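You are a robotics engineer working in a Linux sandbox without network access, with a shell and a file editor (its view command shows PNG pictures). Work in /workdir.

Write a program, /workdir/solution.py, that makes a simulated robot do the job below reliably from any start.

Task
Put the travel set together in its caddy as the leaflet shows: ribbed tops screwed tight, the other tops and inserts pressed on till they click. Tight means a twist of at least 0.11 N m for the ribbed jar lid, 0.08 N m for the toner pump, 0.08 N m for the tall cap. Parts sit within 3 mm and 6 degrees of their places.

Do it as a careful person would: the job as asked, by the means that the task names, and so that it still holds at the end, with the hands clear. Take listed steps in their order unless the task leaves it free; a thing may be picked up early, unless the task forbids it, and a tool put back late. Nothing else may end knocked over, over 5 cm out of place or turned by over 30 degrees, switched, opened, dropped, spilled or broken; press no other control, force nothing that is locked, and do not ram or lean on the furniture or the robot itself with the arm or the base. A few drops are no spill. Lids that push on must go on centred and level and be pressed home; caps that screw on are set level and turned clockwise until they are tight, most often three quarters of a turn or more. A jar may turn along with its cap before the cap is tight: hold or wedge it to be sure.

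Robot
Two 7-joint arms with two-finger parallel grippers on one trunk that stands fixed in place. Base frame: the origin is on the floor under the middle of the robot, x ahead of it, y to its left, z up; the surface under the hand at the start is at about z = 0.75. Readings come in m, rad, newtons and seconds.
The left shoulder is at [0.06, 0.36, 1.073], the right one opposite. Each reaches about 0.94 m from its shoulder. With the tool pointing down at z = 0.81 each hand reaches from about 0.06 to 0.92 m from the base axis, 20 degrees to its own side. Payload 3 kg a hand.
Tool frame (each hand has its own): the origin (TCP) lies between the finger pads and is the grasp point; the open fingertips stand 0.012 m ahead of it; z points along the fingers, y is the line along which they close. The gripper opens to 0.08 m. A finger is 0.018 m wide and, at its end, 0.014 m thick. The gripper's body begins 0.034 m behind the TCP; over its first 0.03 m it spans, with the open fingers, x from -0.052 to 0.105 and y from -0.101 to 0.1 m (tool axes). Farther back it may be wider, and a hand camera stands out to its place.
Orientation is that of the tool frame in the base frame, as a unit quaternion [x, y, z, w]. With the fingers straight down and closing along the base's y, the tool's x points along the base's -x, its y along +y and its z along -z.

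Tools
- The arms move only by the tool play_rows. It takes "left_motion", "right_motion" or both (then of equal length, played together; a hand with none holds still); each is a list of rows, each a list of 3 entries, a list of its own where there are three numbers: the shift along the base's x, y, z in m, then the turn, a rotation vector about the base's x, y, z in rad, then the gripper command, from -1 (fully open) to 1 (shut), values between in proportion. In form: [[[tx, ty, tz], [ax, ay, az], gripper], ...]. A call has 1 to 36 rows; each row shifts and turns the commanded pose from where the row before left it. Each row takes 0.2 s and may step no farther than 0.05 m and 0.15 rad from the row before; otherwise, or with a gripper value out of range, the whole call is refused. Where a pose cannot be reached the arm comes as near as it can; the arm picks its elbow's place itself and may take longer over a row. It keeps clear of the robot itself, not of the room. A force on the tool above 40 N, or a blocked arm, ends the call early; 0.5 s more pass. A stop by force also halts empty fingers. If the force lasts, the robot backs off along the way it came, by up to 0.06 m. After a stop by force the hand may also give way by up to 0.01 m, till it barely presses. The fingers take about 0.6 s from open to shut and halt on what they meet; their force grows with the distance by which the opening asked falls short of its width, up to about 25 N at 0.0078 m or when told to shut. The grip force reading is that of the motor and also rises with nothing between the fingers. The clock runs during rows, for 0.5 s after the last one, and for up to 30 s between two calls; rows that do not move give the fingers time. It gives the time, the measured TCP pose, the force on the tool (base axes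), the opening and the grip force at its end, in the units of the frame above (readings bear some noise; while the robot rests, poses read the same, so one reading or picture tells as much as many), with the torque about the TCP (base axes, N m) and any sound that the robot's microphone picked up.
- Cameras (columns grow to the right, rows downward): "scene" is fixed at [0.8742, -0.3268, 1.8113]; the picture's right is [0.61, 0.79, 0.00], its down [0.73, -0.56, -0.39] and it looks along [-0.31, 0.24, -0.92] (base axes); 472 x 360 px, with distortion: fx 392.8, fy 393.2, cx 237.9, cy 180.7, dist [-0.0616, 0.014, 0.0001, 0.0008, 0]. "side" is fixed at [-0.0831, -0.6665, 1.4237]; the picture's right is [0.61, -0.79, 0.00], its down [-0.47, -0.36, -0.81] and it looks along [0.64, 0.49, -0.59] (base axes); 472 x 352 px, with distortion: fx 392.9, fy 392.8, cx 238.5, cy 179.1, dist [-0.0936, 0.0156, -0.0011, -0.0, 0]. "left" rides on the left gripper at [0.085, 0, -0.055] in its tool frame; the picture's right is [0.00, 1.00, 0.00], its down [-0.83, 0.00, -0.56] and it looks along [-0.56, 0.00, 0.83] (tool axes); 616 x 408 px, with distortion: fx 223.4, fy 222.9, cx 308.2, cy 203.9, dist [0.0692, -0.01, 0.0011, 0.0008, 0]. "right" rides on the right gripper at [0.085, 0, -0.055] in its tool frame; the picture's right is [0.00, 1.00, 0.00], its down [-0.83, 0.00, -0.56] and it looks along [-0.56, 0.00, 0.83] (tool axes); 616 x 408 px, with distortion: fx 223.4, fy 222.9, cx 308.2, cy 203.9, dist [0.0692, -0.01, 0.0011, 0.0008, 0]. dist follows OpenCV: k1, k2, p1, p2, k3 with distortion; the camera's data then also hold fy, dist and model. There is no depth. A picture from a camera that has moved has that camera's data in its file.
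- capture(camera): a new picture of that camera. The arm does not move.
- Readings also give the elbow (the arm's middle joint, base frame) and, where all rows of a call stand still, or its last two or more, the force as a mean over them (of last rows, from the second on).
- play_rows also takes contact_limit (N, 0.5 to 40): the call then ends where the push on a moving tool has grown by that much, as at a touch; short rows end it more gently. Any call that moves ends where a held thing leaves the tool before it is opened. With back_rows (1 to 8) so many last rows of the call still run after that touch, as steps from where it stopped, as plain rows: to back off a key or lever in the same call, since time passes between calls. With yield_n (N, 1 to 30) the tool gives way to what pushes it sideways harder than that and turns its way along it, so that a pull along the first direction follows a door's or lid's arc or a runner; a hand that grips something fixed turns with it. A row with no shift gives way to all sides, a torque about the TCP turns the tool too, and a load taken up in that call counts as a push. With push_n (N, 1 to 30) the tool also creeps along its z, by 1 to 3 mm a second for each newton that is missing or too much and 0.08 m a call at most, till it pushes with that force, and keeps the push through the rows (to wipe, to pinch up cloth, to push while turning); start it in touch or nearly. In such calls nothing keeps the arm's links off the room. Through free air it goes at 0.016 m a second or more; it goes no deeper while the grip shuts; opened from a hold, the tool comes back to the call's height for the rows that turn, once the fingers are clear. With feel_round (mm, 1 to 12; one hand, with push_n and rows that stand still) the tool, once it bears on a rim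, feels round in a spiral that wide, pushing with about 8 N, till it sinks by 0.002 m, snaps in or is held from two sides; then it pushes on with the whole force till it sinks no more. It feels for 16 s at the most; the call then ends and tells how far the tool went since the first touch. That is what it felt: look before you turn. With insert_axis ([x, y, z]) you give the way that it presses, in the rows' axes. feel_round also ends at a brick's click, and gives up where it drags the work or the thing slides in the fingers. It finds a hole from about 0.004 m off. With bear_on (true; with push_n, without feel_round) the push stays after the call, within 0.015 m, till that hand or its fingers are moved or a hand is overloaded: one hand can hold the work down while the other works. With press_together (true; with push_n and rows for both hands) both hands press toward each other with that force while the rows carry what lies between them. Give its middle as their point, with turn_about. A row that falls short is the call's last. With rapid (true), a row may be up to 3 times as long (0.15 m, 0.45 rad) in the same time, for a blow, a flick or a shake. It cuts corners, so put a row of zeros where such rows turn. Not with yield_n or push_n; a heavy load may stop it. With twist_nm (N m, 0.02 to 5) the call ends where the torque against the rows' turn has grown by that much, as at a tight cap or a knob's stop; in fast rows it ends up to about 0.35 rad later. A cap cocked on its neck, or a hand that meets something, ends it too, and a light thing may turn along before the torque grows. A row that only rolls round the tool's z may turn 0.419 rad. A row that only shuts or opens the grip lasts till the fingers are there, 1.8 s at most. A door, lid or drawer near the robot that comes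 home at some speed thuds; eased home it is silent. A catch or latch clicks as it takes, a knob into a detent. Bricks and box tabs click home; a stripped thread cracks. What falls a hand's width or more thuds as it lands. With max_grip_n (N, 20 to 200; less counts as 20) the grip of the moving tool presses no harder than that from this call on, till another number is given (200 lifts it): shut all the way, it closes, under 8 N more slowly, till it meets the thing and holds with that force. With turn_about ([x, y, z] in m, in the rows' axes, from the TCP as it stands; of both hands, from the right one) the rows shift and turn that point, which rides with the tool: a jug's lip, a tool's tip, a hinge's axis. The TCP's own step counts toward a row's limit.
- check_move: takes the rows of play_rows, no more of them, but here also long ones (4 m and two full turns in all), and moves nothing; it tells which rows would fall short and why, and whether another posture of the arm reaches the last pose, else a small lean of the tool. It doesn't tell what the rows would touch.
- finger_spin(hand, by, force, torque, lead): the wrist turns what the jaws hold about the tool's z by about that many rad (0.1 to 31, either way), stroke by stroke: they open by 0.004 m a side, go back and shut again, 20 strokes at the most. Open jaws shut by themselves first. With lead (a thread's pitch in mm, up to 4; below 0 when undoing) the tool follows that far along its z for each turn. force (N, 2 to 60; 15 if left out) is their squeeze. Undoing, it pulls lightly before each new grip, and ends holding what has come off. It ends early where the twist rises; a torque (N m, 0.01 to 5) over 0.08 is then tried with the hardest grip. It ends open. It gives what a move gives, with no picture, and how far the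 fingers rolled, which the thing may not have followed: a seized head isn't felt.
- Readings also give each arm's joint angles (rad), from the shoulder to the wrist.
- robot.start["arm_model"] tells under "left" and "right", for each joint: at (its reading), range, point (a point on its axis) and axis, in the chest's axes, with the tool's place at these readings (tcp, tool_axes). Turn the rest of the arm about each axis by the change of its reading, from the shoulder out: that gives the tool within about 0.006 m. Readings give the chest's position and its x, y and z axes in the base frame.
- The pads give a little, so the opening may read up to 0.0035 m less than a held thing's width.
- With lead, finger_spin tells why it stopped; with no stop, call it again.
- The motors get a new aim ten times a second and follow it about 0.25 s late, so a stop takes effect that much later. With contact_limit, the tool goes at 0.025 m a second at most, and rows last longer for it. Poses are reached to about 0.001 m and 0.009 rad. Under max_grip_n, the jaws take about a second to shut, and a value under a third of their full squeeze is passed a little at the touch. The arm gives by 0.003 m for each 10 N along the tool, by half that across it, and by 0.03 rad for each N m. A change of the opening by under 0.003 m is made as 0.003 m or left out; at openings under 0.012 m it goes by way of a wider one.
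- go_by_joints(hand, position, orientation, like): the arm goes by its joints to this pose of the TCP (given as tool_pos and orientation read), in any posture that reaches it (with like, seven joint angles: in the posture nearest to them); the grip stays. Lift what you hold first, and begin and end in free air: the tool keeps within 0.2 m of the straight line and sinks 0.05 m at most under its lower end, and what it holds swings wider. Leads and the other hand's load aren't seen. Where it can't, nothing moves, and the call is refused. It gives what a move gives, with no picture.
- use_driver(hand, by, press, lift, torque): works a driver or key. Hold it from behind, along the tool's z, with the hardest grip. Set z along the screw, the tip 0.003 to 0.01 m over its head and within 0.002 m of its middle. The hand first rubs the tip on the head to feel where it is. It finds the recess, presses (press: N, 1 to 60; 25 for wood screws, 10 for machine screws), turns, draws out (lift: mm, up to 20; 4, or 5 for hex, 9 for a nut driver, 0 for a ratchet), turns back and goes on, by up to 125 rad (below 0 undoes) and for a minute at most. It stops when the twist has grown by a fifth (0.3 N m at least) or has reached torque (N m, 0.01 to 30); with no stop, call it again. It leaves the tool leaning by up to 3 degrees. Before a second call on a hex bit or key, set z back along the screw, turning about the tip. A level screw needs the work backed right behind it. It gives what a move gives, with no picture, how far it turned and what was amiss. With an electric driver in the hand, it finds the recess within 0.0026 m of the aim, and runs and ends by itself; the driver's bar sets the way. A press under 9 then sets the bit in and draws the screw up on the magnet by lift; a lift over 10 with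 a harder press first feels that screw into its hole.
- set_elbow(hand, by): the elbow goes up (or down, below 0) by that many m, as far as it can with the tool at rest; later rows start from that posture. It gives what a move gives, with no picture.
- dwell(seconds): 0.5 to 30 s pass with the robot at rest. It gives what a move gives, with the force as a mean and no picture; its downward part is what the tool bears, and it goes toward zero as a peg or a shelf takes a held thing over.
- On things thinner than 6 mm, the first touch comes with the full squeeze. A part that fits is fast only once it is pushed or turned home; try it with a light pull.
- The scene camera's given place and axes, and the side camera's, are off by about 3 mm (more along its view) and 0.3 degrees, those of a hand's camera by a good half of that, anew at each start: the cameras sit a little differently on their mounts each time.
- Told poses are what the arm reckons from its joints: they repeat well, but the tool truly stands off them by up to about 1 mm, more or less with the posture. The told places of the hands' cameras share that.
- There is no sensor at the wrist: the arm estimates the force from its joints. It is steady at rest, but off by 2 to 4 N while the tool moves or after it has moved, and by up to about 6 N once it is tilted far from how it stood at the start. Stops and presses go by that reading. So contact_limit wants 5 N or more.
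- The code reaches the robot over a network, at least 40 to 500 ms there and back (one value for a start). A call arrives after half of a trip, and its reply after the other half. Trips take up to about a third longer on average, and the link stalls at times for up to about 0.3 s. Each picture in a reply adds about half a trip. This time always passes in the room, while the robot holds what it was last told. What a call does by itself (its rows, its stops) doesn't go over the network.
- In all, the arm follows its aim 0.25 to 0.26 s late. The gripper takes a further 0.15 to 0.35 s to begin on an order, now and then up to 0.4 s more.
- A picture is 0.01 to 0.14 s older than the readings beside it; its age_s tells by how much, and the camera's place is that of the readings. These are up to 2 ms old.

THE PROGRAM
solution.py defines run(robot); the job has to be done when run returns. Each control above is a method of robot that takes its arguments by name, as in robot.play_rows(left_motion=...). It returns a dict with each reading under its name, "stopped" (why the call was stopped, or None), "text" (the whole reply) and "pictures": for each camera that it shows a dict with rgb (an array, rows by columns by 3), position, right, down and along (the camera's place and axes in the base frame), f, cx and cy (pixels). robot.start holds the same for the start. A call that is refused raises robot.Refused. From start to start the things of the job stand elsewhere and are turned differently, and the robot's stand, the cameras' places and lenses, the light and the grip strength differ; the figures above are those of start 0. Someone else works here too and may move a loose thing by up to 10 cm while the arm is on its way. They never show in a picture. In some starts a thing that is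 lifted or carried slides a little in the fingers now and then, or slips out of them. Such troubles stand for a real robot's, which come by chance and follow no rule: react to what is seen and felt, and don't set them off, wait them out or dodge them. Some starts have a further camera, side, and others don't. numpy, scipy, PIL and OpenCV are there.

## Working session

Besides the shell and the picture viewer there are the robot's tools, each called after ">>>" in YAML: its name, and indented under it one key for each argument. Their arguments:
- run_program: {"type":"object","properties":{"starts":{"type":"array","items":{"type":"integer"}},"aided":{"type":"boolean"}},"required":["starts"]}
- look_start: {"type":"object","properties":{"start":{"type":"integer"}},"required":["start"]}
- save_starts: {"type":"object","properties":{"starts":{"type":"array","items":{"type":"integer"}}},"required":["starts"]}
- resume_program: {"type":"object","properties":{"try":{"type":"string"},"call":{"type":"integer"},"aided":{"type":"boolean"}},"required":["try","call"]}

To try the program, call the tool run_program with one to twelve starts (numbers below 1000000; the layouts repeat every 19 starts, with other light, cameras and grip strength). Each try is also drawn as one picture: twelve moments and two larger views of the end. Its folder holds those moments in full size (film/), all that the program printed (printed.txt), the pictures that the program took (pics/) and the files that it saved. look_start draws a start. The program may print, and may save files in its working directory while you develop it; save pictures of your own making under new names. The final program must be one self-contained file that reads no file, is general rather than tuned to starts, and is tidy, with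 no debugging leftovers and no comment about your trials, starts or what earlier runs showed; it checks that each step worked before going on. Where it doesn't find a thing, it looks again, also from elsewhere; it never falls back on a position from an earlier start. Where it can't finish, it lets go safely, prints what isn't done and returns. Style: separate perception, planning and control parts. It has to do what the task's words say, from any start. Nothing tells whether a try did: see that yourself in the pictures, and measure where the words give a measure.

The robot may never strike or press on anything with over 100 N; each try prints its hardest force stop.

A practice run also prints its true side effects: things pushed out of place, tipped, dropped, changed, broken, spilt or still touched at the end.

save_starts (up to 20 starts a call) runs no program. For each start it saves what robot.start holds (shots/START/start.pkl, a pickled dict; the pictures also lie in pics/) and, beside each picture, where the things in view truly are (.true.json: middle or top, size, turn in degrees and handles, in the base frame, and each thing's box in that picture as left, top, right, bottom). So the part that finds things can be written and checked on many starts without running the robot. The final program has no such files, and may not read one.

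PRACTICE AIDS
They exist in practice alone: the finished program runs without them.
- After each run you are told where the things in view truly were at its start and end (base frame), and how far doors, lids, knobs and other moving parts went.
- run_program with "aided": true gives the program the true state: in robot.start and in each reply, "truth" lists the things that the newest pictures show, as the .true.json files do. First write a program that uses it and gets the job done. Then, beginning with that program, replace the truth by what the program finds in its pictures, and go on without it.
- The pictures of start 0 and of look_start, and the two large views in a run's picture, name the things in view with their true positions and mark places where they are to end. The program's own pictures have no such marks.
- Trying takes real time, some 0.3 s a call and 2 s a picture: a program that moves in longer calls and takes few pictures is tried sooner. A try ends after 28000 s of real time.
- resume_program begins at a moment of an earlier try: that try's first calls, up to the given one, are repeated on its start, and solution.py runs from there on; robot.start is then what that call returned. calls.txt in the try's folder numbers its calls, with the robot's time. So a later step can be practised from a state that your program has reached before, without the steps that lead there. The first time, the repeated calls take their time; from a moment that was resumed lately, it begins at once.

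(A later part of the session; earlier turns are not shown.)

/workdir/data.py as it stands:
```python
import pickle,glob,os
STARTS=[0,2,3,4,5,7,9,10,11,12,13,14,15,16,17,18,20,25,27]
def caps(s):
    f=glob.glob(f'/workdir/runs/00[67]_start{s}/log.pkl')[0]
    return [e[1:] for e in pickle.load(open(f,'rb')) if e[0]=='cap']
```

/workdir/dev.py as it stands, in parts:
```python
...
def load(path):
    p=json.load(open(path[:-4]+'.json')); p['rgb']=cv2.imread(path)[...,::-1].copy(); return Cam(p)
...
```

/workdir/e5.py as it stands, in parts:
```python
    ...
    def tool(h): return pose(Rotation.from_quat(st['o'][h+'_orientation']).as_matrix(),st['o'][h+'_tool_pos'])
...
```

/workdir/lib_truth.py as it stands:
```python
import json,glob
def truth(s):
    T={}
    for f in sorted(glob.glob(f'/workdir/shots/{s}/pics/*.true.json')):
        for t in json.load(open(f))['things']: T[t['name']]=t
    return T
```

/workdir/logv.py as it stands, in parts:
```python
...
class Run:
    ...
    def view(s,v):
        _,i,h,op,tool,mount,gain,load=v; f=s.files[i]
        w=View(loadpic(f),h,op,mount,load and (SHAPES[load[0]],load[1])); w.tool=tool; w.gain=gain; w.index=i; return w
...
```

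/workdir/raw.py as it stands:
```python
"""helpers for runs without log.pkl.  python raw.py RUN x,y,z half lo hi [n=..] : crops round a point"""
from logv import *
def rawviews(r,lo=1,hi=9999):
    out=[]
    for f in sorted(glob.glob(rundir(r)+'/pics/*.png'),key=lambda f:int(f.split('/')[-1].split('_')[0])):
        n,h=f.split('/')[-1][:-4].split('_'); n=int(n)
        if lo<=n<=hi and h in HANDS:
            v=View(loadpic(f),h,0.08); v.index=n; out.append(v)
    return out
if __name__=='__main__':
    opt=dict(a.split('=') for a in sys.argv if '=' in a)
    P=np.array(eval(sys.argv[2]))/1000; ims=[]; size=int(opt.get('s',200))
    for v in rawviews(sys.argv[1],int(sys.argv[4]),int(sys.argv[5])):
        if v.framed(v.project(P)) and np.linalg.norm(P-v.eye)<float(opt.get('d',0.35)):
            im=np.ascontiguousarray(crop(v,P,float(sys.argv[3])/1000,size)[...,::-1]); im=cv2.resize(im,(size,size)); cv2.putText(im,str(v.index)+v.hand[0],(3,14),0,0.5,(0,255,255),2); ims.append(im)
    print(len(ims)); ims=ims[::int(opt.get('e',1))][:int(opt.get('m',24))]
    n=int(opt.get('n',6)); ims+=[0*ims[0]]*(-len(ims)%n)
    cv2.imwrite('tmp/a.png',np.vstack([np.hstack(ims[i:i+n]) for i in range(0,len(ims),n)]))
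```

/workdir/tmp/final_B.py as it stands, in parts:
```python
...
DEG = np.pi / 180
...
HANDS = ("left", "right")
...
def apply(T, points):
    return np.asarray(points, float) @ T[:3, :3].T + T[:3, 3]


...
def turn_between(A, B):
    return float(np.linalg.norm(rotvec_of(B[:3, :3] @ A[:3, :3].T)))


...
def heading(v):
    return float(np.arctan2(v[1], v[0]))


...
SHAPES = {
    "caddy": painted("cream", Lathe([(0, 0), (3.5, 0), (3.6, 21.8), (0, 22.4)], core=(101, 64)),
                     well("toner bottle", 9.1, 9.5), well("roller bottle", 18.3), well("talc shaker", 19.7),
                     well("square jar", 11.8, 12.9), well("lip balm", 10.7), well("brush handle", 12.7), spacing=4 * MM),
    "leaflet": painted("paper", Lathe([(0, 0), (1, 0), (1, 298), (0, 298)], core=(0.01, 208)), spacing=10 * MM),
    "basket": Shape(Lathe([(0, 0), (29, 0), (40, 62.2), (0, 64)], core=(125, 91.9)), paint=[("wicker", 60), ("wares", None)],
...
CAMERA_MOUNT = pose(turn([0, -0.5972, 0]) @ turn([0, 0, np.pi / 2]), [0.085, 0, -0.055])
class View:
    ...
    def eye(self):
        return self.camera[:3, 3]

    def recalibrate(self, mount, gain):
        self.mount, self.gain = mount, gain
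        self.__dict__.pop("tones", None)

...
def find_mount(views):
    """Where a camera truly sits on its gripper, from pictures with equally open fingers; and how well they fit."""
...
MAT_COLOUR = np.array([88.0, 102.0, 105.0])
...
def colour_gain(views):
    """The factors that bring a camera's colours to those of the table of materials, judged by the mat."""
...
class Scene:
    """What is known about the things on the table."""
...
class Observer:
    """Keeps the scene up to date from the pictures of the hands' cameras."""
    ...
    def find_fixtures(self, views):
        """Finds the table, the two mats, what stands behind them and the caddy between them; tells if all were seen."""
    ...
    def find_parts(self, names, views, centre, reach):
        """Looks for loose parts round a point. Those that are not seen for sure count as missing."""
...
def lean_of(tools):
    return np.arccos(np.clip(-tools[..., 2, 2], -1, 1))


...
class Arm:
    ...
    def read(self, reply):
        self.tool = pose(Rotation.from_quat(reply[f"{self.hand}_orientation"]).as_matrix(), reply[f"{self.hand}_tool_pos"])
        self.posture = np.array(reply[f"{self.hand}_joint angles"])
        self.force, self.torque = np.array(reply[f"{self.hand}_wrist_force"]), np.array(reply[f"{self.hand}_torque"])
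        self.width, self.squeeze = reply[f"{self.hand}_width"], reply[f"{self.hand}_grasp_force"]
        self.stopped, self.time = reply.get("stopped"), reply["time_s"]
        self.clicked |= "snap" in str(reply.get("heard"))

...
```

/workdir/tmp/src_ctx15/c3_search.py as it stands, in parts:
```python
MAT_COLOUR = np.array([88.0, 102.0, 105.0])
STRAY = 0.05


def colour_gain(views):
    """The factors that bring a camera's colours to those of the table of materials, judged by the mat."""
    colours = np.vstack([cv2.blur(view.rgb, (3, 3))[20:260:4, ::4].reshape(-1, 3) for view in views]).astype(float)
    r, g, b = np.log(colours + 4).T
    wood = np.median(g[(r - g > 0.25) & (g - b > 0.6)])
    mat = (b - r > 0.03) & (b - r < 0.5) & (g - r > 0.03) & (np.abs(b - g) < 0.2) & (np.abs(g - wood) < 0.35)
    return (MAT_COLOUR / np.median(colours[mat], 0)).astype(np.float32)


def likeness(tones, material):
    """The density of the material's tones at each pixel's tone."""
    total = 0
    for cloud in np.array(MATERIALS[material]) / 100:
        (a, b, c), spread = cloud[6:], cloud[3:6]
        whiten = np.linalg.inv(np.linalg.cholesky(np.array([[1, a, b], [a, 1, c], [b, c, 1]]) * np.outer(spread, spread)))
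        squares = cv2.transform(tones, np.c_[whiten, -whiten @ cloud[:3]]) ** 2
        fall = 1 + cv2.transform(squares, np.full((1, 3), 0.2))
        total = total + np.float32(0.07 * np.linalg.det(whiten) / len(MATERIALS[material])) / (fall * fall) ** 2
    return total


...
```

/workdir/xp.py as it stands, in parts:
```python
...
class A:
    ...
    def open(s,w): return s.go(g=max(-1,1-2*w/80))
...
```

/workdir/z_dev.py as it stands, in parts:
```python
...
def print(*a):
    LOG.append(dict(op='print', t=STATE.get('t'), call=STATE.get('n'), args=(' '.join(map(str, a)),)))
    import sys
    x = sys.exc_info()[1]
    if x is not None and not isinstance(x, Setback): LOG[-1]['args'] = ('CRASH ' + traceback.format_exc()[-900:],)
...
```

```bash
cd /workdir && cat > t_219.py <<'E'
from raw import *
vs=rawviews('44_219')
calls=[l.split() for l in open('runs/044_start219/calls.txt')]
caps=[(int(c[0]),float(c[1])) for c in calls if c[3]=='capture']
for v,c in zip(vs,caps[-len(vs):]):
    p=v.tool[:3,3]
    if c[1]<1000: print(v.index,v.hand[0],c,(p*1000).round(),round(lean_of(v.tool)/DEG), end=' | ')
E
python t_219.py
```

```text
4 r (3, 7.3) [ 414. -321. 1101.] 10 | 8 l (6, 14.7) [ 414.  241. 1102.] 10 | 11 l (8, 19.7) [469. 344. 922.] 10 | 13 l (10, 23.9) [580. 338. 894.] 40 | 16 l (12, 26.6) [601. 142. 900.] 30 | 18 l (14, 30.1) [465.  88. 922.] 10 | 21 l (16, 32.1) [508. -47. 921.] 10 | 25 r (19, 40.9) [ 449. -512.  921.] 10 | 28 r (21, 44.0) [ 565. -483.  893.] 40 | 31 r (23, 49.5) [ 564. -231.  893.] 40 | 33 r (25, 53.0) [ 454. -258.  921.] 10 | 36 r (27, 55.2) [494. -97. 921.] 10 | 39 r (29, 88.4) [ 460. -462.  921.] 10 | 41 r (31, 91.3) [ 553. -397.  899.] 30 | 44 r (33, 94.5) [ 464. -277.  921.] 10 | 47 r (35, 115.5) [ 464. -437.  921.] 10 | 49 r (37, 118.8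) [ 553. -317.  899.] 30 | 52 r (39, 121.6) [ 459. -252.  921.] 10 | 55 r (41, 140.3) [ 465. -487.  934.] 0 | 57 r (43, 143.9) [ 573. -416.  899.] 30 | 59 r (45, 146.6) [ 564. -231.  893.] 40 | 62 r (47, 150.1) [ 453. -257.  920.] 10 | 64 r (49, 152.7) [493. -97. 921.] 10 | 68 l (52, 186.6) [475. 316. 935.] 0 | 70 l (54, 190.6) [581. 339. 893.] 40 | 73 l (56, 193.5) [594. 124. 893.] 40 | 75 l (58, 196.6) [466.  88. 921.] 10 | 77 l (60, 198.7) [510. -46. 921.] 10 | 83 r (65, 219.3) [ 464. -436.  921.] 10 | 85 r (67, 222.6) [ 553. -316.  900.] 30 | 88 r (69, 225.4) [ 459. -251.  921.] 10 | 91 r (71, 239.3) [ 459. -457.  935.] 0 | 93 r (73, 243.3) [ 560. -397.  910.] 20 | 95 r (75, 246.8) [ 541. -212.  900.] 30 | 97 r (77, 249.5) [ 374. -228.  893.] 40 | 100 r (79, 252.2) [397. -78. 893.] 40 | 104 l (82, 278.1) [481. 343. 935.] 0 | 106 l (84, 281.7) [581. 340. 893.] 40 | 108 l (86, 284.6) [594. 125. 893.] 40 | 110 l (88, 287.7) [465.  89. 921.] 10 | 113 l (90, 290.6) [511. -45. 921.] 10 | 117 r (93, 307.2) [ 464. -437.  921.] 10 | 119 r (95, 310.4) [ 553. -317.  900.] 30 | 121 r (97, 313.0) [ 437. -238.  909.] 20 | 123 r (99, 321.9) [ 436. -439.  921.] 10 | 126 r (101, 324.8) [ 560. -397.  909.] 20 | 128 r (103, 327.4) [ 542. -211.  899.] 30 | 130 r (105, 330.1) [ 375. -228.  893.] 40 | 132 r (107, 332.4) [397. -78. 893.] 40 | 138 l (112, 350.5) [470. 344. 921.] 10 | 140 l (114, 354.0) [581. 340. 893.] 40 | 142 l (116, 356.6) [588. 134. 894.] 40 | 144 l (118, 360.1) [465.  90. 921.] 10 | 147 l (120, 362.4) [509. -45. 921.] 10 | 150 r (123, 376.6) [ 460. -462.  921.] 10 | 152 r (125, 379.4) [ 553. -397.  899.] 30 | 155 r (127, 382.7) [ 464. -277.  921.] 10 | 157 r (129, 391.3) [ 450. -512.  920.] 10 | 159 r (131, 394.4) [ 565. -482.  893.] 40 | 161 r (133, 398.1) [ 578. -267.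  893.] 40 | 163 r (135, 400.7) [ 453. -257.  920.] 10 | 166 r (137, 403.4) [ 489. -121.  921.] 10 | 169 l (140, 418.3) [477. 315. 935.] 0 | 171 l (142, 421.8) [574. 270. 900.] 30 | 173 l (144, 424.3) [558.  69. 900.] 30 | 176 l (146, 427.0) [381.  89. 893.] 40 | 178 l (148, 429.2) [408. -56. 893.] 40 | 183 r (153, 443.1) [ 618. -371.  852.] 0 | 185 r (155, 445.5) [ 568. -406.  842.] 0 | 191 r (160, 453.9) [ 544. -383.  847.] 0 | 193 r (162, 455.9) [ 494. -417.  837.] 0 | 195 r (164, 459.5) [ 484. -468.  934.] 0 | 197 r (166, 462.7) [ 568. -377.  900.] 30 | 199 r (168, 465.7) [ 474. -312.  921.] 10 | 201 r (170, 468.9) [ 426. -230.  848.] 0 | 203 r (172, 471.0) [ 476. -279.  837.] 0 | 206 r (174, 474.7) [ 466. -330.  935.] 0 | 208 r (176, 478.2) [ 534. -234.  900.] 30 | 210 r (178, 481.0) [ 371. -174.  893.] 40 | 213 r (181, 486.9) [ 401. -390.  921.] 10 | 215 r (183, 489.7) [ 494. -295.  900.] 30 | 217 r (185, 492.6) [ 401. -231.  921.] 10 | 220 r (187, 500.2) [ 464. -487.  935.] 0 | 222 r (189, 503.7) [ 572. -417.  900.] 30 | 224 r (191, 506.3) [ 564. -231.  893.] 40 | 226 r (193, 510.0) [ 453. -257.  920.] 10 | 228 r (195, 513.4) [493. -97. 920.] 10 | 232 l (198, 529.5) [481. 343. 936.] 0 | 234 l (200, 533.2) [581. 340. 894.] 40 | 236 l (202, 535.7) [594. 125. 894.] 40 | 238 l (204, 538.8) [467.  89. 922.] 10 | 240 l (206, 540.8) [511. -45. 921.] 10 | 243 r (209, 555.0) [ 420. -478.  822.] 40 | 246 r (211, 557.5) [ 443. -397.  850.] 10 | 248 r (213, 562.0) [ 413. -320. 1101.] 10 | 251 l (216, 569.2) [ 414.  240. 1101.] 10 | 253 l (218, 574.1) [470. 343. 921.] 10 | 255 l (220, 577.6) [581. 339. 894.] 40 | 257 l (222, 580.5) [589. 133. 893.] 40 | 259 l (224, 583.9) [465.  89. 921.] 10 | 261 l (226, 586.1) [510. -46. 921.] 10 | 265 r (229, 595.2) [ 453. -488.  921.] 10 |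 267 r (231, 598.4) [ 572. -418.  899.] 30 | 269 r (233, 601.1) [ 564. -231.  893.] 40 | 271 r (235, 604.6) [ 453. -258.  921.] 10 | 273 r (237, 606.7) [ 489. -123.  921.] 10 | 276 r (239, 640.2) [ 459. -463.  921.] 10 | 278 r (241, 643.0) [ 553. -398.  900.] 30 | 280 r (243, 645.9) [ 459. -303.  921.] 10 | 282 r (245, 659.0) [ 454. -486.  921.] 10 | 284 r (247, 663.0) [ 573. -418.  900.] 30 | 286 r (249, 665.7) [ 565. -232.  893.] 40 | 288 r (251, 668.7) [ 450. -233.  920.] 10 | 290 r (253, 671.2) [494. -97. 921.] 10 | 296 l (258, 694.7) [475. 316. 935.] 0 | 298 l (260, 698.3) [574. 269. 900.] 30 | 300 l (262, 701.2) [558.  69. 900.] 30 | 302 l (264, 703.9) [381.  89. 894.] 40 | 304 l (266, 706.5) [408. -56. 894.] 40 | 310 r (271, 730.0) [ 554. -137.  849.] 10 | 312 r (273, 733.5) [503. -55. 821.] 40 | 314 r (275, 737.9) [ 446. -390.  921.] 10 | 316 r (277, 740.8) [ 537. -312.  900.] 30 | 318 r (279, 743.4) [ 385. -248.  893.] 40 | 320 r (281, 754.8) [ 437. -440.  921.] 10 | 322 r (283, 757.6) [ 561. -397.  908.] 20 | 324 r (285, 761.1) [ 520. -206.  909.] 20 | 327 r (287, 764.3) [ 374. -229.  892.] 40 | 329 r (289, 767.0) [397. -78. 893.] 40 | 334 l (294, 788.1) [481. 345. 935.] 0 | 336 l (296, 791.8) [581. 339. 893.] 40 | 338 l (298, 794.7) [594. 124. 893.] 40 | 340 l (300, 798.0) [466.  89. 921.] 10 | 342 l (302, 800.8) [510. -45. 921.] 10 | 346 r (305, 822.1) [ 460. -462.  921.] 10 | 348 r (307, 824.9) [ 553. -397.  900.] 30 | 350 r (309, 828.2) [ 464. -278.  921.] 10 | 352 r (311, 836.5) [ 451. -511.  921.] 10 | 354 r (313, 840.3) [ 565. -483.  893.] 40 | 356 r (315, 842.8) [ 578. -267.  894.] 40 | 358 r (317, 845.5) [ 454. -257.  921.] 10 | 360 r (319, 847.5) [ 489. -122.  921.] 10 | 364 l (322, 867.4) [470. 345. 921.] 10 | 366 l (324, 871.6) [581. 339. 893.] 40 |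 368 l (326, 874.2) [588. 132. 894.] 40 | 370 l (328, 877.7) [465.  89. 921.] 10 | 372 l (330, 879.8) [510. -47. 921.] 10 | 375 r (333, 898.3) [ 594. -244.  921.] 10 | 377 r (335, 901.1) [ 687. -179.  899.] 30 | 379 r (337, 904.1) [593. -83. 920.] 10 | 382 r (339, 913.0) [ 450. -512.  920.] 10 | 384 r (341, 916.1) [ 565. -483.  892.] 40 | 386 r (343, 918.6) [ 578. -267.  893.] 40 | 388 r (345, 921.3) [ 454. -257.  920.] 10 | 390 r (347, 924.7) [494. -98. 921.] 10 | 393 l (350, 940.2) [475. 315. 936.] 0 | 395 l (352, 943.8) [574. 269. 899.] 30 | 397 l (354, 946.2) [557.  68. 900.] 30 | 399 l (356, 948.9) [380.  89. 894.] 40 | 401 l (358, 951.6) [408. -56. 893.] 40 | 407 r (363, 968.4) [466.  91. 840.] 0 | 409 r (365, 971.0) [528.  60. 830.] 0 | 414 r (370, 982.0) [546. -20. 841.] 0 | 416 r (372, 984.0) [517. -73. 832.] 0 | 422 r (378, 995.1) [516. -73. 837.] 0 | 
```

```bash
cd /workdir && cat > t_219.py <<'E'
from raw import *
vs=rawviews('44_219',1,36)
ims=[]
for h in HANDS:
    v=[x for x in vs if x.hand==h]
    print(h,'gain1',colour_gain(v[:1]),'gain',colour_gain(v)); m,s=find_mount(v); print(' mount',((m-CAMERA_MOUNT)[:3,3]*1000).round(2),turn_between(m,CAMERA_MOUNT)/DEG,s)
    ims.append(np.hstack([x.rgb[...,::-1] for x in (v[1],v[4])]))
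cv2.imwrite('tmp/a.png',np.vstack(ims))
for n in range(200,224):
    r='%d_%d'%(43 if n<212 else 44,n); vs=rawviews(r,1,40)
    print(n,[ (h,colour_gain([x for x in vs if x.hand==h][:6]).round(2).tolist()) for h in HANDS])
E
python t_219.py
```

```text
left gain1 [0.95 0.94 0.98] gain [0.98 0.98 1.02]
 mount [ 1.77  0.01 -0.24] 0.09782273326927439 0.9690466327686228
right gain1 [1.34 1.3  1.19] gain [1.4  1.44 1.36]
 mount [-0.15 -0.19 -0.66] 0.044356645417343736 0.9788686944154719
200 [('left', [1.0199999809265137, 1.059999942779541, 1.1200000047683716]), ('right', [0.9599999785423279, 1.0, 1.0399999618530273])]
201 [('left', [0.8500000238418579, 0.8899999856948853, 0.949999988079071]), ('right', [1.059999942779541, 1.090000033378601, 1.1399999856948853])]
202 [('left', [1.090000033378601, 1.0099999904632568, 0.9800000190734863]), ('right', [1.090000033378601, 1.0399999618530273, 1.0099999904632568])]
203 [('left', [1.2599999904632568, 1.2599999904632568, 1.2699999809265137]), ('right', [1.190000057220459, 1.2400000095367432, 1.2999999523162842])]
204 [('left', [1.0099999904632568, 1.090000033378601, 1.149999976158142]), ('right', [1.100000023841858, 1.159999966621399, 1.2400000095367432])]
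205 [('left', [1.1699999570846558, 1.2100000381469727, 1.25]), ('right', [1.059999942779541, 1.0700000524520874, 1.0800000429153442])]
206 [('left', [0.9300000071525574, 0.9300000071525574, 0.949999988079071]), ('right', [0.9200000166893005, 0.9200000166893005, 0.949999988079071])]
207 [('left', [1.0099999904632568, 1.0399999618530273, 1.1299999952316284]), ('right', [1.0399999618530273, 1.0499999523162842, 1.1299999952316284])]
208 [('left', [1.159999966621399, 1.190000057220459, 1.149999976158142]), ('right', [1.1100000143051147, 1.100000023841858, 1.0499999523162842])]
209 [('left', [1.0099999904632568, 1.0099999904632568, 0.9900000095367432]), ('right', [0.8799999952316284, 0.9100000262260437, 0.8999999761581421])]
210 [('left', [1.0, 0.9900000095367432, 0.9700000286102295]), ('right', [1.0099999904632568, 1.0199999809265137, 1.0099999904632568])]
211 [('left', [1.159999966621399, 1.1699999570846558, 1.2400000095367432]), ('right', [1.4900000095367432, 1.4800000190734863, 1.5700000524520874])]
212 [('left', [1.0399999618530273, 1.1100000143051147, 1.1699999570846558]), ('right', [1.2400000095367432, 1.2899999618530273, 1.3300000429153442])]
213 [('left', [0.8500000238418579, 0.8600000143051147, 0.8700000047683716]), ('right', [1.100000023841858, 1.1200000047683716, 1.1399999856948853])]
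214 [('left', [1.3799999952316284, 1.3600000143051147, 1.3799999952316284]), ('right', [1.2200000286102295, 1.2100000381469727, 1.2100000381469727])]
215 [('left', [1.059999942779541, 1.1100000143051147, 1.1799999475479126]), ('right', [0.9900000095367432, 1.0199999809265137, 1.059999942779541])]
216 [('left', [1.059999942779541, 1.090000033378601, 1.1100000143051147]), ('right', [1.059999942779541, 1.090000033378601, 1.1299999952316284])]
217 [('left', [0.9700000286102295, 0.9399999976158142, 0.9300000071525574]), ('right', [0.9399999976158142, 0.9399999976158142, 0.9200000166893005])]
218 [('left', [1.0499999523162842, 1.0700000524520874, 1.090000033378601]), ('right', [1.0499999523162842, 1.059999942779541, 1.0700000524520874])]
219 [('left', [0.9800000190734863, 0.9800000190734863, 1.0199999809265137]), ('right', [1.399999976158142, 1.440000057220459, 1.3600000143051147])]
220 [('left', [1.1399999856948853, 1.1699999570846558, 1.2100000381469727]), ('right', [1.1399999856948853, 1.1299999952316284, 1.1799999475479126])]
221 [('left', [1.0399999618530273, 1.059999942779541, 1.090000033378601]), ('right', [0.9200000166893005, 0.9700000286102295, 1.0299999713897705])]
222 [('left', [1.309999942779541, 1.3200000524520874, 1.3600000143051147]), ('right', [1.2799999713897705, 1.2899999618530273, 1.350000023841858])]
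223 [('left', [1.100000023841858, 1.1100000143051147, 1.090000033378601]), ('right', [1.0, 1.0099999904632568, 1.0099999904632568])]
```

View /workdir/tmp/a.png

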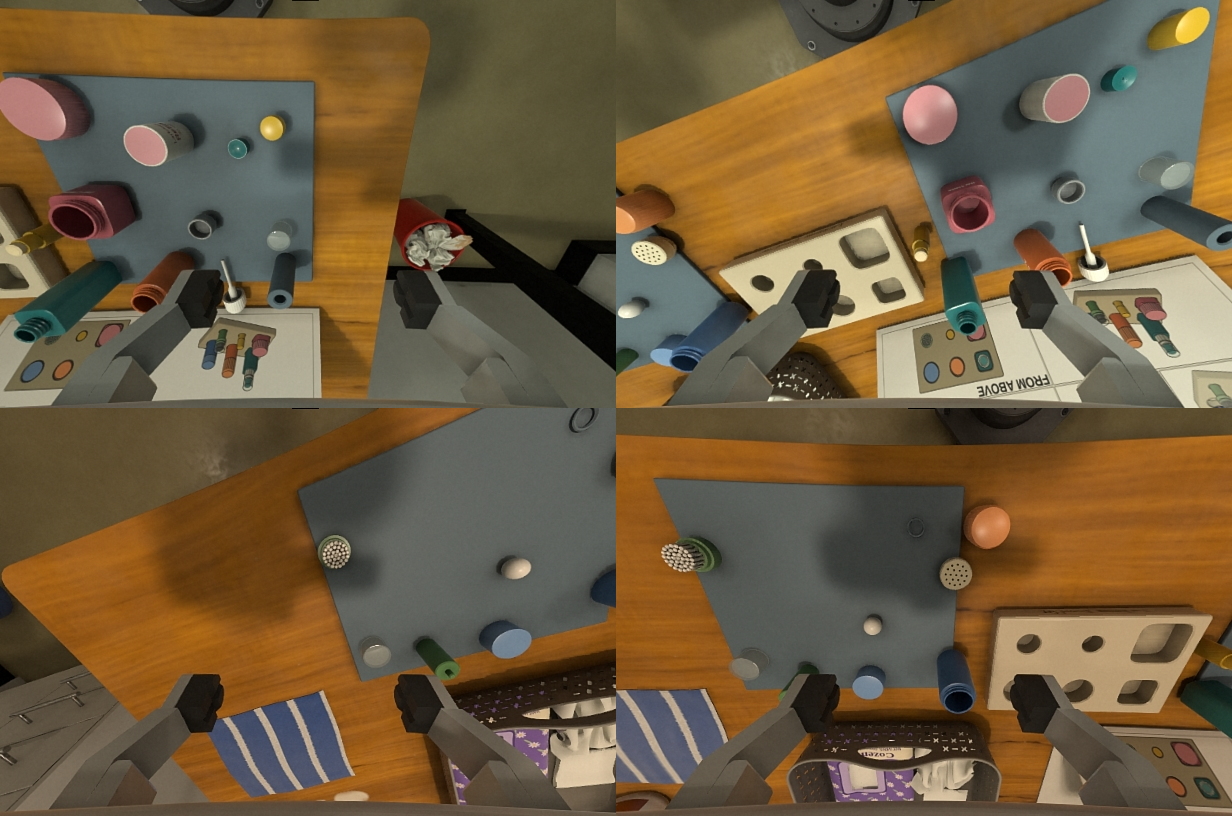

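```bash
cd /workdir && cat > t_219.py <<'E'
from raw import *
vs=rawviews('44_219',1,36)
v=[x for x in vs if x.hand=='right']
ims=[]
colours = np.vstack([cv2.blur(view.rgb, (3, 3))[20:260:4, ::4].reshape(-1, 3) for view in v]).astype(float)
r, g, b = np.log(colours + 4).T
wood = np.median(g[(r - g > 0.25) & (g - b > 0.6)])
for x in (v[1],v[4]):
    r,g,b=np.moveaxis(np.log(cv2.blur(x.rgb,(3,3))+4.0),2,0)
    mat = (b - r > 0.03) & (b - r < 0.5) & (g - r > 0.03) & (np.abs(b - g) < 0.2) & (np.abs(g - wood) < 0.35)
    im=x.rgb[...,::-1].copy(); im[mat]=(255,0,255); ims.append(im)
print(np.exp(wood), v[1].rgb[100:110,480:490].mean((0,1)), v[4].rgb[130:140,150:160].mean((0,1)))
cv2.imwrite('tmp/a.png',np.hstack(ims))
S=Scene(); O=Observer(S)
for h in HANDS:
    w=[x for x in vs if x.hand==h]; g=colour_gain(w); m,s=find_mount(w)
    for x in w: x.recalibrate(m,g)
print(O.find_fixtures(vs)); print(S.table.round(2).tolist())
for n,T in S.poses.items(): print(n,(T[:3,3]*1000).round(),round(heading(T[:3,0])/DEG))
E
python t_219.py; cat src/b4_colours.py | head -30
```

```text
85.99999999999997 [ 97.67 101.09  96.23] [89.18 92.88 87.89]
True
[[1.05, -0.59], [1.05, -0.55], [0.94, 0.44], [0.34, 0.44], [0.33, 0.43], [0.33, 0.15], [0.33, -0.64], [0.35, -0.65]]
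left mat [496. 214. 749.] 0
right mat [ 479. -357.  749.] 0
basket [ 829. -297.  750.] -1
leaflet [667. 152. 750.] 0
caddy [551. -72. 750.] -89
pump stand [580. 314. 756.] 0
# The look of each material as one or two clouds of tones (redness, blueness, brightness), all in hundredths:
# their middle, their spreads, and the correlations red-blue, red-bright and blue-bright.
MATERIALS = {
    "bristle": [(1, -11, 500, 3, 3, 23, 24, 33, 45)],
    "cream": [(9, -27, 431, 7, 8, 24, -88, -22, 35), (5, -20, 513, 2, 3, 19, -39, -24, 37)],
    "frost": [(2, -12, 492, 5, 6, 13, -88, -35, 37), (-6, -5, 496, 2, 2, 14, -17, 19, -1)],
    "green": [(-31, -42, 392, 8, 11, 23, -45, 29, -2), (-26, -38, 460, 10, 11, 23, 92, 55, 54)],
    "grey": [(16, -26, 417, 7, 12, 39, -89, -60, 53), (-3, -3, 444, 3, 3, 40, -40, 31, -2)],
    "haze": [(6, -16, 480, 6, 8, 19, -92, -56, 55), (-8, -3, 463, 3, 3, 12, -66, 20, -12)],
    "maroon": [(61, 4, 423, 15, 4, 45, 47, -74, -36)],
    "mat": [(-14, 3, 463, 2, 2, 19, -11, -5, 11)],
    "navy": [(-34, 27, 403, 10, 7, 37, -87, 58, -58)],
    "orange": [(90, -85, 326, 10, 16, 24, 52, -75, -62), (58, -56, 426, 8, 12, 30, -85, -37, 21)],
    "paper": [(11, -25, 464, 10, 9, 22, -17, 3, -9), (4, -12, 511, 2, 2, 17, -34, -21, 36)],
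    "peach": [(38, -44, 426, 6, 8, 25, -89, 36, -27), (35, -44, 492, 5, 7, 20, -82, -55, 46)],
    "pink": [(37, -2, 430, 5, 4, 23, -61, 47, -15), (31, -1, 511, 6, 2, 17, 21, -37, -1)],
    "sky": [(-21, 16, 491, 3, 3, 31, -65, 49, -35)],
    "teal": [(-65, -4, 404, 18, 4, 38, -38, 42, 3)],
    "wares": [(2, -12, 487, 3, 4, 50, -46, -57, 50), (13, 23, 497, 7, 16, 26, 95, -63, -62)],
    "wax": [(7, -26, 519, 4, 7, 23, -78, -57, 68)],
    "white": [(1, -10, 462, 4, 4, 23, -70, 26, -26), (1, -9, 519, 2, 3, 21, -34, 3, 19)],
    "wicker": [(16, -25, 384, 5, 9, 38, -68, -78, 65)],
    "wood": [(37, -93, 411, 3, 14, 31, -65, -3, 14), (37, -90, 449, 3, 13, 16, -56, -26, 17)],
    "yellow": [(19, -94, 415, 5, 21, 23, -82, -2, 1), (16, -86, 490, 3, 23, 19, -73, -49, 42)],
}
```

View /workdir/tmp/a.png

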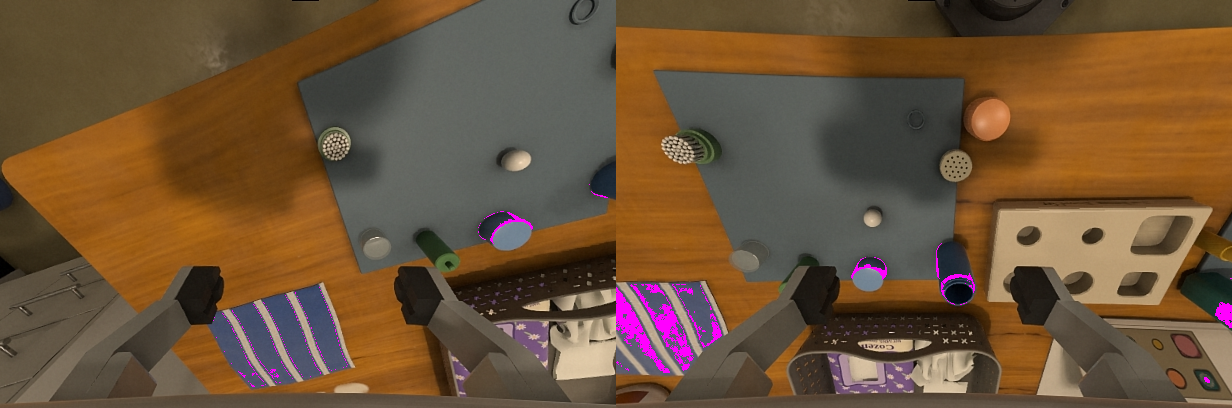

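```bash
cd /workdir && ls shots | wc -l; ls shots | head -50 | tr '\n' ' '; ls shots/0 shots/0/pics; ls runs | wc -l; nproc; sed -n 1,40p lib.py
```

```text
19
0 1 10 11 12 13 14 15 16 17 18 2 3 4 5 6 7 8 9 shots/0:
pics
start.pkl

shots/0/pics:
000_left.json
000_left.png
000_left.true.json
000_right.json
000_right.png
000_right.true.json
000_scene.json
000_scene.png
000_scene.true.json
000_side.json
000_side.png
000_side.true.json
157
2
import sys,glob,json,pickle,time
def use(*names):
    g=sys._getframe(1).f_globals
    for n in names:
        f=glob.glob(f'/workdir/src/{n}*.py')[0]; exec(compile(open(f).read(),f,'exec'),g)
import numpy as np, cv2
np.set_printoptions(linewidth=200,suppress=True,precision=2)
from data import *
from lib_truth import truth
from dev import save,sheet
def loadpic(path):
    p=json.load(open(path[:-4]+'.json')); p['rgb']=cv2.imread(path)[...,::-1].copy(); return p
def zoom(img,box,k,marks=(),gain=1.0,gamma=1.0):
    x0,y0,x1,y1=box; M=np.array([[k,0,-x0*k+(k-1)/2],[0,k,-y0*k+(k-1)/2]],float)
    o=cv2.warpAffine(np.clip(255*(np.clip(img*gain,0,255)/255.)**gamma,0,255).astype(np.uint8),M,(int((x1-x0)*k),int((y1-y0)*k)),flags=cv2.INTER_CUBIC)
    for uv,col in marks:
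        for u,v in uv@M[:,:2].T+M[:,2]: cv2.circle(o,(int(u*16),int(v*16)),14,col,-1,cv2.LINE_AA,4)
    return o
def truth_pose(t,S):
    import numpy as np
    T=np.eye(4); T[:3,3]=t['centre']; T[2,3]-=S.height/2
    a=np.radians(t.get('yaw',0) or 0); T[:2,:2]=[[np.cos(a),-np.sin(a)],[np.sin(a),np.cos(a)]]
    return T
def crop(v,P,half,size=300,marks=(),gain=1.0,gamma=0.8):
    c=v.project(np.array(P)); r=half*223/((np.array(P)-v.eye)@v.camera[:3,2])
    im=zoom(v.image,(c[0]-r,c[1]-r,c[0]+r+1,c[1]+r+1),size/2/r,marks,gain,gamma)
    return im[:size,:size]
TRUE_NAME={'ribbed jar lid':'jar lid','travel caddy':'caddy'}
def truths(s):
    return {TRUE_NAME.get(n,n):t for n,t in truth(s%19).items()}
_views={}
def views(s,g,tags=('over','survey','calib')):
    if s not in _views:
        C=caps(s); out=[]
        for h in g['HANDS']:
            V=[g['View'](p,h,0.08) for hh,tag,o,p in C if hh==h and o[h+'_width']>0.07 and tag!='calib']
            M,sup=g['find_mount'](V)
            out+=[(tag,g['View'](p,h,o[h+'_width'],M)) for hh,tag,o,p in C if hh==h]
        _views[s]=out
    return [v for tag,v in _views[s] if tag in tags]
```

>>> save_starts:
  starts: [1000,1001,1002,1003,1004,1005,1006,1007,1008,1009,1010,1011,1012,1013,1014,1015,1016,1017,1018,1019]

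```text
shots/1000: start.pkl, pics/000_scene.true.json, pics/000_right.true.json, pics/000_left.true.json, pics/000_side.true.json
shots/1001: start.pkl, pics/000_scene.true.json, pics/000_right.true.json, pics/000_left.true.json, pics/000_side.true.json
shots/1002: start.pkl, pics/000_scene.true.json, pics/000_right.true.json, pics/000_left.true.json, pics/000_side.true.json
shots/1003: start.pkl, pics/000_scene.true.json, pics/000_right.true.json, pics/000_left.true.json, pics/000_side.true.json
shots/1004: start.pkl, pics/000_scene.true.json, pics/000_right.true.json, pics/000_left.true.json, pics/000_side.true.json
shots/1005: start.pkl, pics/000_scene.true.json, pics/000_right.true.json, pics/000_left.true.json, pics/000_side.true.json
shots/1006: start.pkl, pics/000_scene.true.json, pics/000_right.true.json, pics/000_left.true.json, pics/000_side.true.json
shots/1007: start.pkl, pics/000_scene.true.json, pics/000_right.true.json, pics/000_left.true.json, pics/000_side.true.json
shots/1008: start.pkl, pics/000_scene.true.json, pics/000_right.true.json, pics/000_left.true.json, pics/000_side.true.json
shots/1009: start.pkl, pics/000_scene.true.json, pics/000_right.true.json, pics/000_left.true.json, pics/000_side.true.json
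shots/1010: start.pkl, pics/000_scene.true.json, pics/000_right.true.json, pics/000_left.true.json, pics/000_side.true.json
shots/1011: start.pkl, pics/000_scene.true.json, pics/000_right.true.json, pics/000_left.true.json, pics/000_side.true.json
shots/1012: start.pkl, pics/000_scene.true.json, pics/000_right.true.json, pics/000_left.true.json, pics/000_side.true.json
shots/1013: start.pkl, pics/000_scene.true.json, pics/000_right.true.json, pics/000_left.true.json, pics/000_side.true.json
shots/1014: start.pkl, pics/000_scene.true.json, pics/000_right.true.json, pics/000_left.true.json, pics/000_side.true.json
shots/1015: start.pkl, pics/000_scene.true.json, pics/000_right.true.json, pics/000_left.true.json, pics/000_side.true.json
shots/1016: start.pkl, pics/000_scene.true.json, pics/000_right.true.json, pics/000_left.true.json, pics/000_side.true.json
shots/1017: start.pkl, pics/000_scene.true.json, pics/000_right.true.json, pics/000_left.true.json, pics/000_side.true.json
shots/1018: start.pkl, pics/000_scene.true.json, pics/000_right.true.json, pics/000_left.true.json, pics/000_side.true.json
shots/1019: start.pkl, pics/000_scene.true.json, pics/000_right.true.json, pics/000_left.true.json, pics/000_side.true.json
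```

```bash
cd /workdir && cat > t_gain.py <<'E'
from raw import *
import os
def sets():
    seen={}
    for d in sorted(glob.glob('runs/*_start*')):
        r,s=d[5:].split('_start')
        if int(r)>=20: seen[s]='%d_%s'%(int(r),s)
    out={}
    for s,r in seen.items():
        vs=rawviews(r,1,40)
        for h in HANDS:
            v=[x for x in vs if x.hand==h][:6]
            if len(v)==6 and v[0].eye[2]>1.1: out[r,h]=[x.rgb for x in v]
    return out
if not os.path.exists('tmp/gainsets.pkl'): pickle.dump(sets(),open('tmp/gainsets.pkl','wb'))
D=pickle.load(open('tmp/gainsets.pkl','rb'))
class V:
    def __init__(s,rgb): s.rgb=rgb
if __name__=='__main__':
    rows=[]
    for k,ims in D.items():
        for n in (1,6):
            colours = np.vstack([cv2.blur(i, (3, 3))[20:260:4, ::4].reshape(-1, 3) for i in ims[:n]]).astype(float)
            r, g, b = np.log(colours + 4).T; t=np.c_[r-g,b-g,g]
            w=np.median(t[(r - g > 0.25) & (g - b > 0.6)],0)
            m=np.log(MAT_COLOUR/colour_gain([V(i) for i in ims[:n]])+4); m=np.array([m[0]-m[1],m[2]-m[1],m[1]])
            rows.append(np.r_[n,w,m,m-w])
            if m[2]-m[0]<-1: print(k)
    rows=np.array(rows); print(len(D))
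    for n in (1,6):
        print(n); print(np.quantile(rows[rows[:,0]==n][:,1:],[0,0.02,0.1,0.5,0.9,0.98,1],axis=0))
E
time python t_gain.py
```

```text
157
1
[[ 0.29 -1.19  4.14 -0.24 -0.05  4.17 -0.67  0.93 -0.13]
 [ 0.33 -1.13  4.28 -0.2  -0.04  4.35 -0.55  0.93 -0.09]
 [ 0.35 -1.07  4.45 -0.17 -0.03  4.49 -0.54  0.94  0.  ]
 [ 0.4  -0.99  4.6  -0.12  0.    4.62 -0.53  1.    0.05]
 [ 0.44 -0.93  4.73 -0.09  0.05  4.76 -0.51  1.06  0.1 ]
 [ 0.46 -0.88  4.78 -0.08  0.08  4.83 -0.51  1.12  0.17]
 [ 0.5  -0.86  4.84 -0.05  0.11  4.89 -0.48  1.23  0.22]]
6
[[ 0.3  -1.16  4.13 -0.21 -0.05  4.17 -0.61  0.91 -0.14]
 [ 0.33 -1.11  4.31 -0.19 -0.05  4.32 -0.55  0.92 -0.03]
 [ 0.35 -1.07  4.44 -0.17 -0.03  4.48 -0.54  0.93 -0.  ]
 [ 0.4  -0.99  4.57 -0.12 -0.    4.61 -0.52  0.99  0.04]
 [ 0.44 -0.92  4.72 -0.09  0.04  4.74 -0.51  1.04  0.08]
 [ 0.46 -0.87  4.78 -0.08  0.07  4.81 -0.5   1.1   0.11]
 [ 0.49 -0.85  4.88 -0.05  0.11  4.92 -0.49  1.18  0.15]]
real	0m25.265s
user	0m15.543s
sys	0m3.796s
```

```bash
cd /workdir && cp -r src tmp/src_final_B && cat > /tmp/edit.py <<'E'
import re
p='/workdir/src/c3_search.py'; s=open(p).read()
a=s.index('MAT_COLOUR = '); b=s.index('def likeness')
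s=s[:a]+'''MAT_COLOUR = np.array([88.0, 102.0, 105.0])
MAT_BESIDE_WOOD = np.array([-0.52, 1.0, 0.0])  # how much redder, bluer and brighter it is, on a logarithmic scale
STRAY = 0.05


def colour_gain(views):
    """The factors that bring a camera's colours to those of the table of materials, judged by the mat.

    The mat is told by how its colour differs from the wood's, since a colour cast shifts both alike."""
    colours = np.vstack([cv2.blur(view.rgb, (3, 3))[20:260:4, ::4].reshape(-1, 3) for view in views]).astype(float)
    r, g, b = np.log(colours + 4).T
    tones = np.c_[r - g, b - g, g]
    expected = np.median(tones[(r - g > 0.15) & (g - b > 0.6)], 0) + MAT_BESIDE_WOOD
    mat = (np.abs(tones - expected) < [0.07, 0.22, 0.35]).all(1)
    return (MAT_COLOUR / np.median(colours[mat], 0)).astype(np.float32)


'''+s[b:]
open(p,'w').write(s)
E
python /tmp/edit.py && cat > t_gain2.py <<'E'
from t_gain import *
def old(views):
    colours = np.vstack([cv2.blur(view.rgb, (3, 3))[20:260:4, ::4].reshape(-1, 3) for view in views]).astype(float)
    r, g, b = np.log(colours + 4).T
    wood = np.median(g[(r - g > 0.25) & (g - b > 0.6)])
    mat = (b - r > 0.03) & (b - r < 0.5) & (g - r > 0.03) & (np.abs(b - g) < 0.2) & (np.abs(g - wood) < 0.35)
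    return (MAT_COLOUR / np.median(colours[mat], 0)).astype(np.float32)
d=[];e=[];eo=[];rng=np.random.default_rng(0)
for k,ims in D.items():
    for n in (1,6):
        v=[V(i) for i in ims[:n]]; a,b=old(v),colour_gain(v); d.append(np.abs(np.log(a/b)).max())
        if d[-1]>0.03: print(k,n,a,b)
        c=np.exp(rng.uniform(-1,1,3)*[0.12,0,0.14]+rng.uniform(-0.25,0.2))
        w=[V(np.clip(i*c,0,255).astype(np.uint8)) for i in ims[:n]]
        e.append(np.abs(np.log(colour_gain(w)*c/b)).max()); eo.append(np.abs(np.log(old(w)*c/b)).max())
q=[0.5,0.9,0.98,1]
np.set_printoptions(precision=3)
print('old vs new',np.quantile(d,q)); print('extra cast: new',np.quantile(e,q),'old',np.nanquantile(eo,q))
E
python t_gain2.py 2>&1 | grep -v Warn | tail -30
```

```text
('33_43', 'left') 1 [0.93 0.99 1.05] [0.95 1.02 1.08]
('33_43', 'left') 6 [0.93 0.99 1.05] [0.94 1.01 1.08]
('33_47', 'left') 6 [0.99 1.09 1.11] [1.01 1.12 1.14]
('38_58', 'left') 6 [1.   1.04 1.13] [1.02 1.07 1.15]
('38_63', 'left') 6 [0.87 0.92 0.98] [0.91 0.96 1.03]
('38_80', 'left') 6 [0.85 0.91 0.96] [0.82 0.89 0.95]
('38_88', 'left') 1 [0.9  0.96 1.03] [0.87 0.94 1.01]
('38_88', 'left') 6 [0.94 0.98 1.05] [0.87 0.96 1.04]
('40_108', 'right') 1 [1.31 1.36 1.33] [1.21 1.31 1.48]
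('40_108', 'right') 6 [1.6  1.67 1.75] [1.28 1.38 1.52]
('40_98', 'left') 1 [0.96 1.02 1.08] [0.92 1.01 1.08]
('40_98', 'left') 6 [0.95 1.02 1.07] [0.96 1.05 1.13]
('40_99', 'left') 6 [0.81 0.87 0.93] [0.83 0.91 0.98]
('43_204', 'left') 6 [1.01 1.09 1.15] [1.04 1.13 1.21]
('43_204', 'right') 6 [1.1  1.16 1.24] [1.09 1.19 1.28]
('44_212', 'left') 6 [1.04 1.11 1.17] [1.06 1.15 1.21]
('44_219', 'right') 1 [1.34 1.3  1.19] [0.96 1.09 1.18]
('44_219', 'right') 6 [1.4  1.44 1.36] [1.01 1.12 1.22]
old vs new [0.002 0.015 0.051 0.34 ]
extra cast: new [0.009 0.014 0.019 0.031] old [0.013 0.286 0.48  1.009]
```

```bash
cd /workdir && cat > t_gain3.py <<'E'
from t_gain import *
out=[]
for k in [('38_88','left'),('40_98','left'),('40_108','right'),('44_219','right'),('38_63','left'),('43_204','right')]:
    ims=D[k]
    colours = np.vstack([cv2.blur(i, (3, 3))[20:260:4, ::4].reshape(-1, 3) for i in ims]).astype(float)
    r, g, b = np.log(colours + 4).T; tones = np.c_[r - g, b - g, g]
    expected = np.median(tones[(r - g > 0.15) & (g - b > 0.6)], 0) + MAT_BESIDE_WOOD
    x=ims[4]; r,g,b=np.moveaxis(np.log(cv2.blur(x,(3,3))+4.0),2,0); t=np.dstack([r-g,b-g,g])
    mat=(np.abs(t-expected)<[0.07,0.22,0.35]).all(2); im=x[...,::-1].copy(); im[mat&(np.indices(mat.shape).sum(0)%2==0)]=(255,0,255)
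    m=(np.abs(tones-expected)<[0.07,0.22,0.35]).all(1)
    print(k,expected,np.median(tones[m],0),tones[m].std(0),m.mean())
    out.append(cv2.resize(im,None,fx=0.7,fy=0.7,interpolation=cv2.INTER_AREA))
cv2.imwrite('tmp/a.png',np.vstack([np.hstack(out[:3]),np.hstack(out[3:])]))
E
python t_gain3.py
```

```text
('38_88', 'left') [-0.06 -0.03  4.67] [-0.05 -0.05  4.7 ] [0.02 0.01 0.12] 0.265981240981241
('40_98', 'left') [-0.07  0.    4.63] [-0.05 -0.03  4.62] [0.02 0.01 0.14] 0.19455266955266956
('40_108', 'right') [-0.06 -0.15  4.3 ] [-0.06 -0.07  4.36] [0.02 0.02 0.15] 0.2502164502164502
('44_219', 'right') [-0.03 -0.1   4.45] [-0.04 -0.05  4.55] [0.01 0.02 0.14] 0.29554473304473305
('38_63', 'left') [-0.09  0.01  4.64] [-0.08 -0.04  4.7 ] [0.02 0.01 0.13] 0.25274170274170277
('43_204', 'right') [-0.06 -0.09  4.52] [-0.07 -0.05  4.5 ] [0.02 0.02 0.14] 0.24637445887445888
```

View /workdir/tmp/a.png

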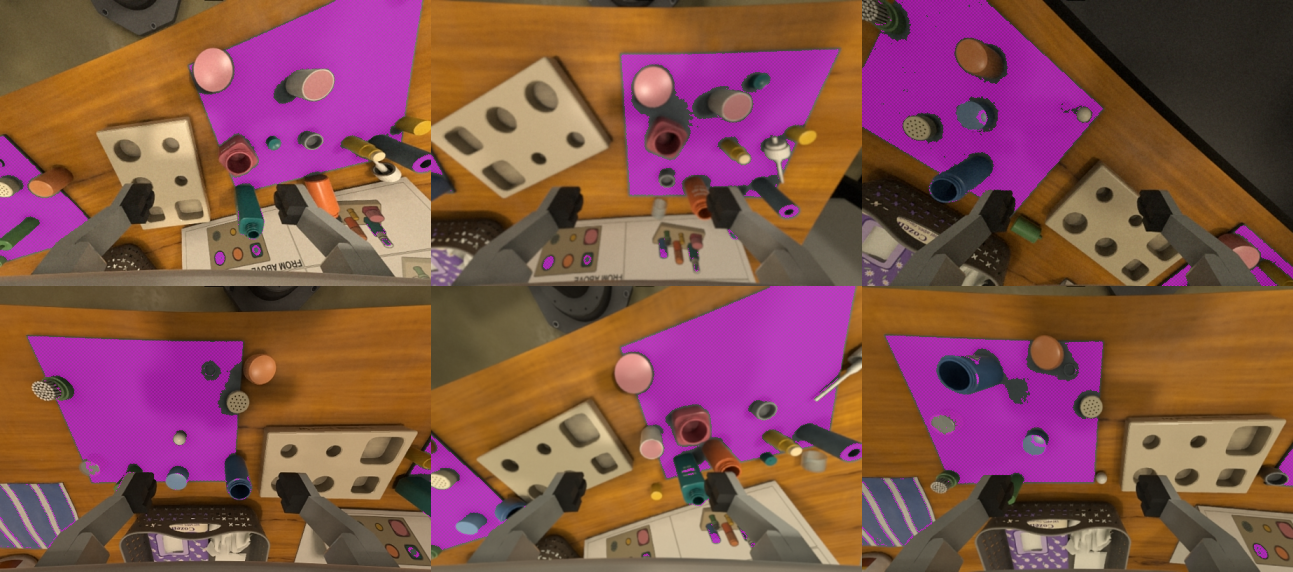

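```bash
cd /workdir && cat > t_219.py <<'E'
from raw import *
RIGHT={"roller ball", "talc shaker", "brush handle", "tall cap", "sifter", "brush head", "talc cap", "wide cover"}
vs=rawviews('44_219',1,36)
S=Scene(); O=Observer(S)
for h in HANDS:
    w=[x for x in vs if x.hand==h]; g=colour_gain(w); m,s=find_mount(w)
    for x in w: x.recalibrate(m,g)
print(O.find_fixtures(vs))
O.find_parts(list(RIGHT),[x for x in vs if x.hand=='right'],S.poses['right mat'][:3,3],0.25)
for n in RIGHT: print(n, n in S.poses and (apply(S.poses[n],SHAPES[n].middle)*1000).round())
E
python t_219.py; cat src/*.py > tmp/final_C.py; diff tmp/final_B.py tmp/final_C.py; awk 'length>130' tmp/final_C.py | wc -l; python -m pyflakes tmp/final_C.py 2>&1 | head; cp tmp/final_C.py solution.py; python -c "import solution"
```

```text
True
tall cap [ 394. -202.  768.]
roller ball [ 499. -317.  766.]
brush head [ 422. -476.  768.]
sifter [ 438. -227.  763.]
talc shaker [ 555. -224.  789.]
talc cap [ 579. -328.  766.]
brush handle [ 570. -405.  783.]
wide cover [ 549. -465.  763.]
749a750
> MAT_BESIDE_WOOD = np.array([-0.52, 1.0, 0.0])  # how much redder, bluer and brighter it is, on a logarithmic scale
754c755,757
<     """The factors that bring a camera's colours to those of the table of materials, judged by the mat."""
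---
>     """The factors that bring a camera's colours to those of the table of materials, judged by the mat.
> 
>     The mat is told by how its colour differs from the wood's, since a colour cast shifts both alike."""
757,758c760,762
<     wood = np.median(g[(r - g > 0.25) & (g - b > 0.6)])
<     mat = (b - r > 0.03) & (b - r < 0.5) & (g - r > 0.03) & (np.abs(b - g) < 0.2) & (np.abs(g - wood) < 0.35)
---
>     tones = np.c_[r - g, b - g, g]
>     expected = np.median(tones[(r - g > 0.15) & (g - b > 0.6)], 0) + MAT_BESIDE_WOOD
>     mat = (np.abs(tones - expected) < [0.07, 0.22, 0.35]).all(1)
0
python3.13: No module named pyflakes
```

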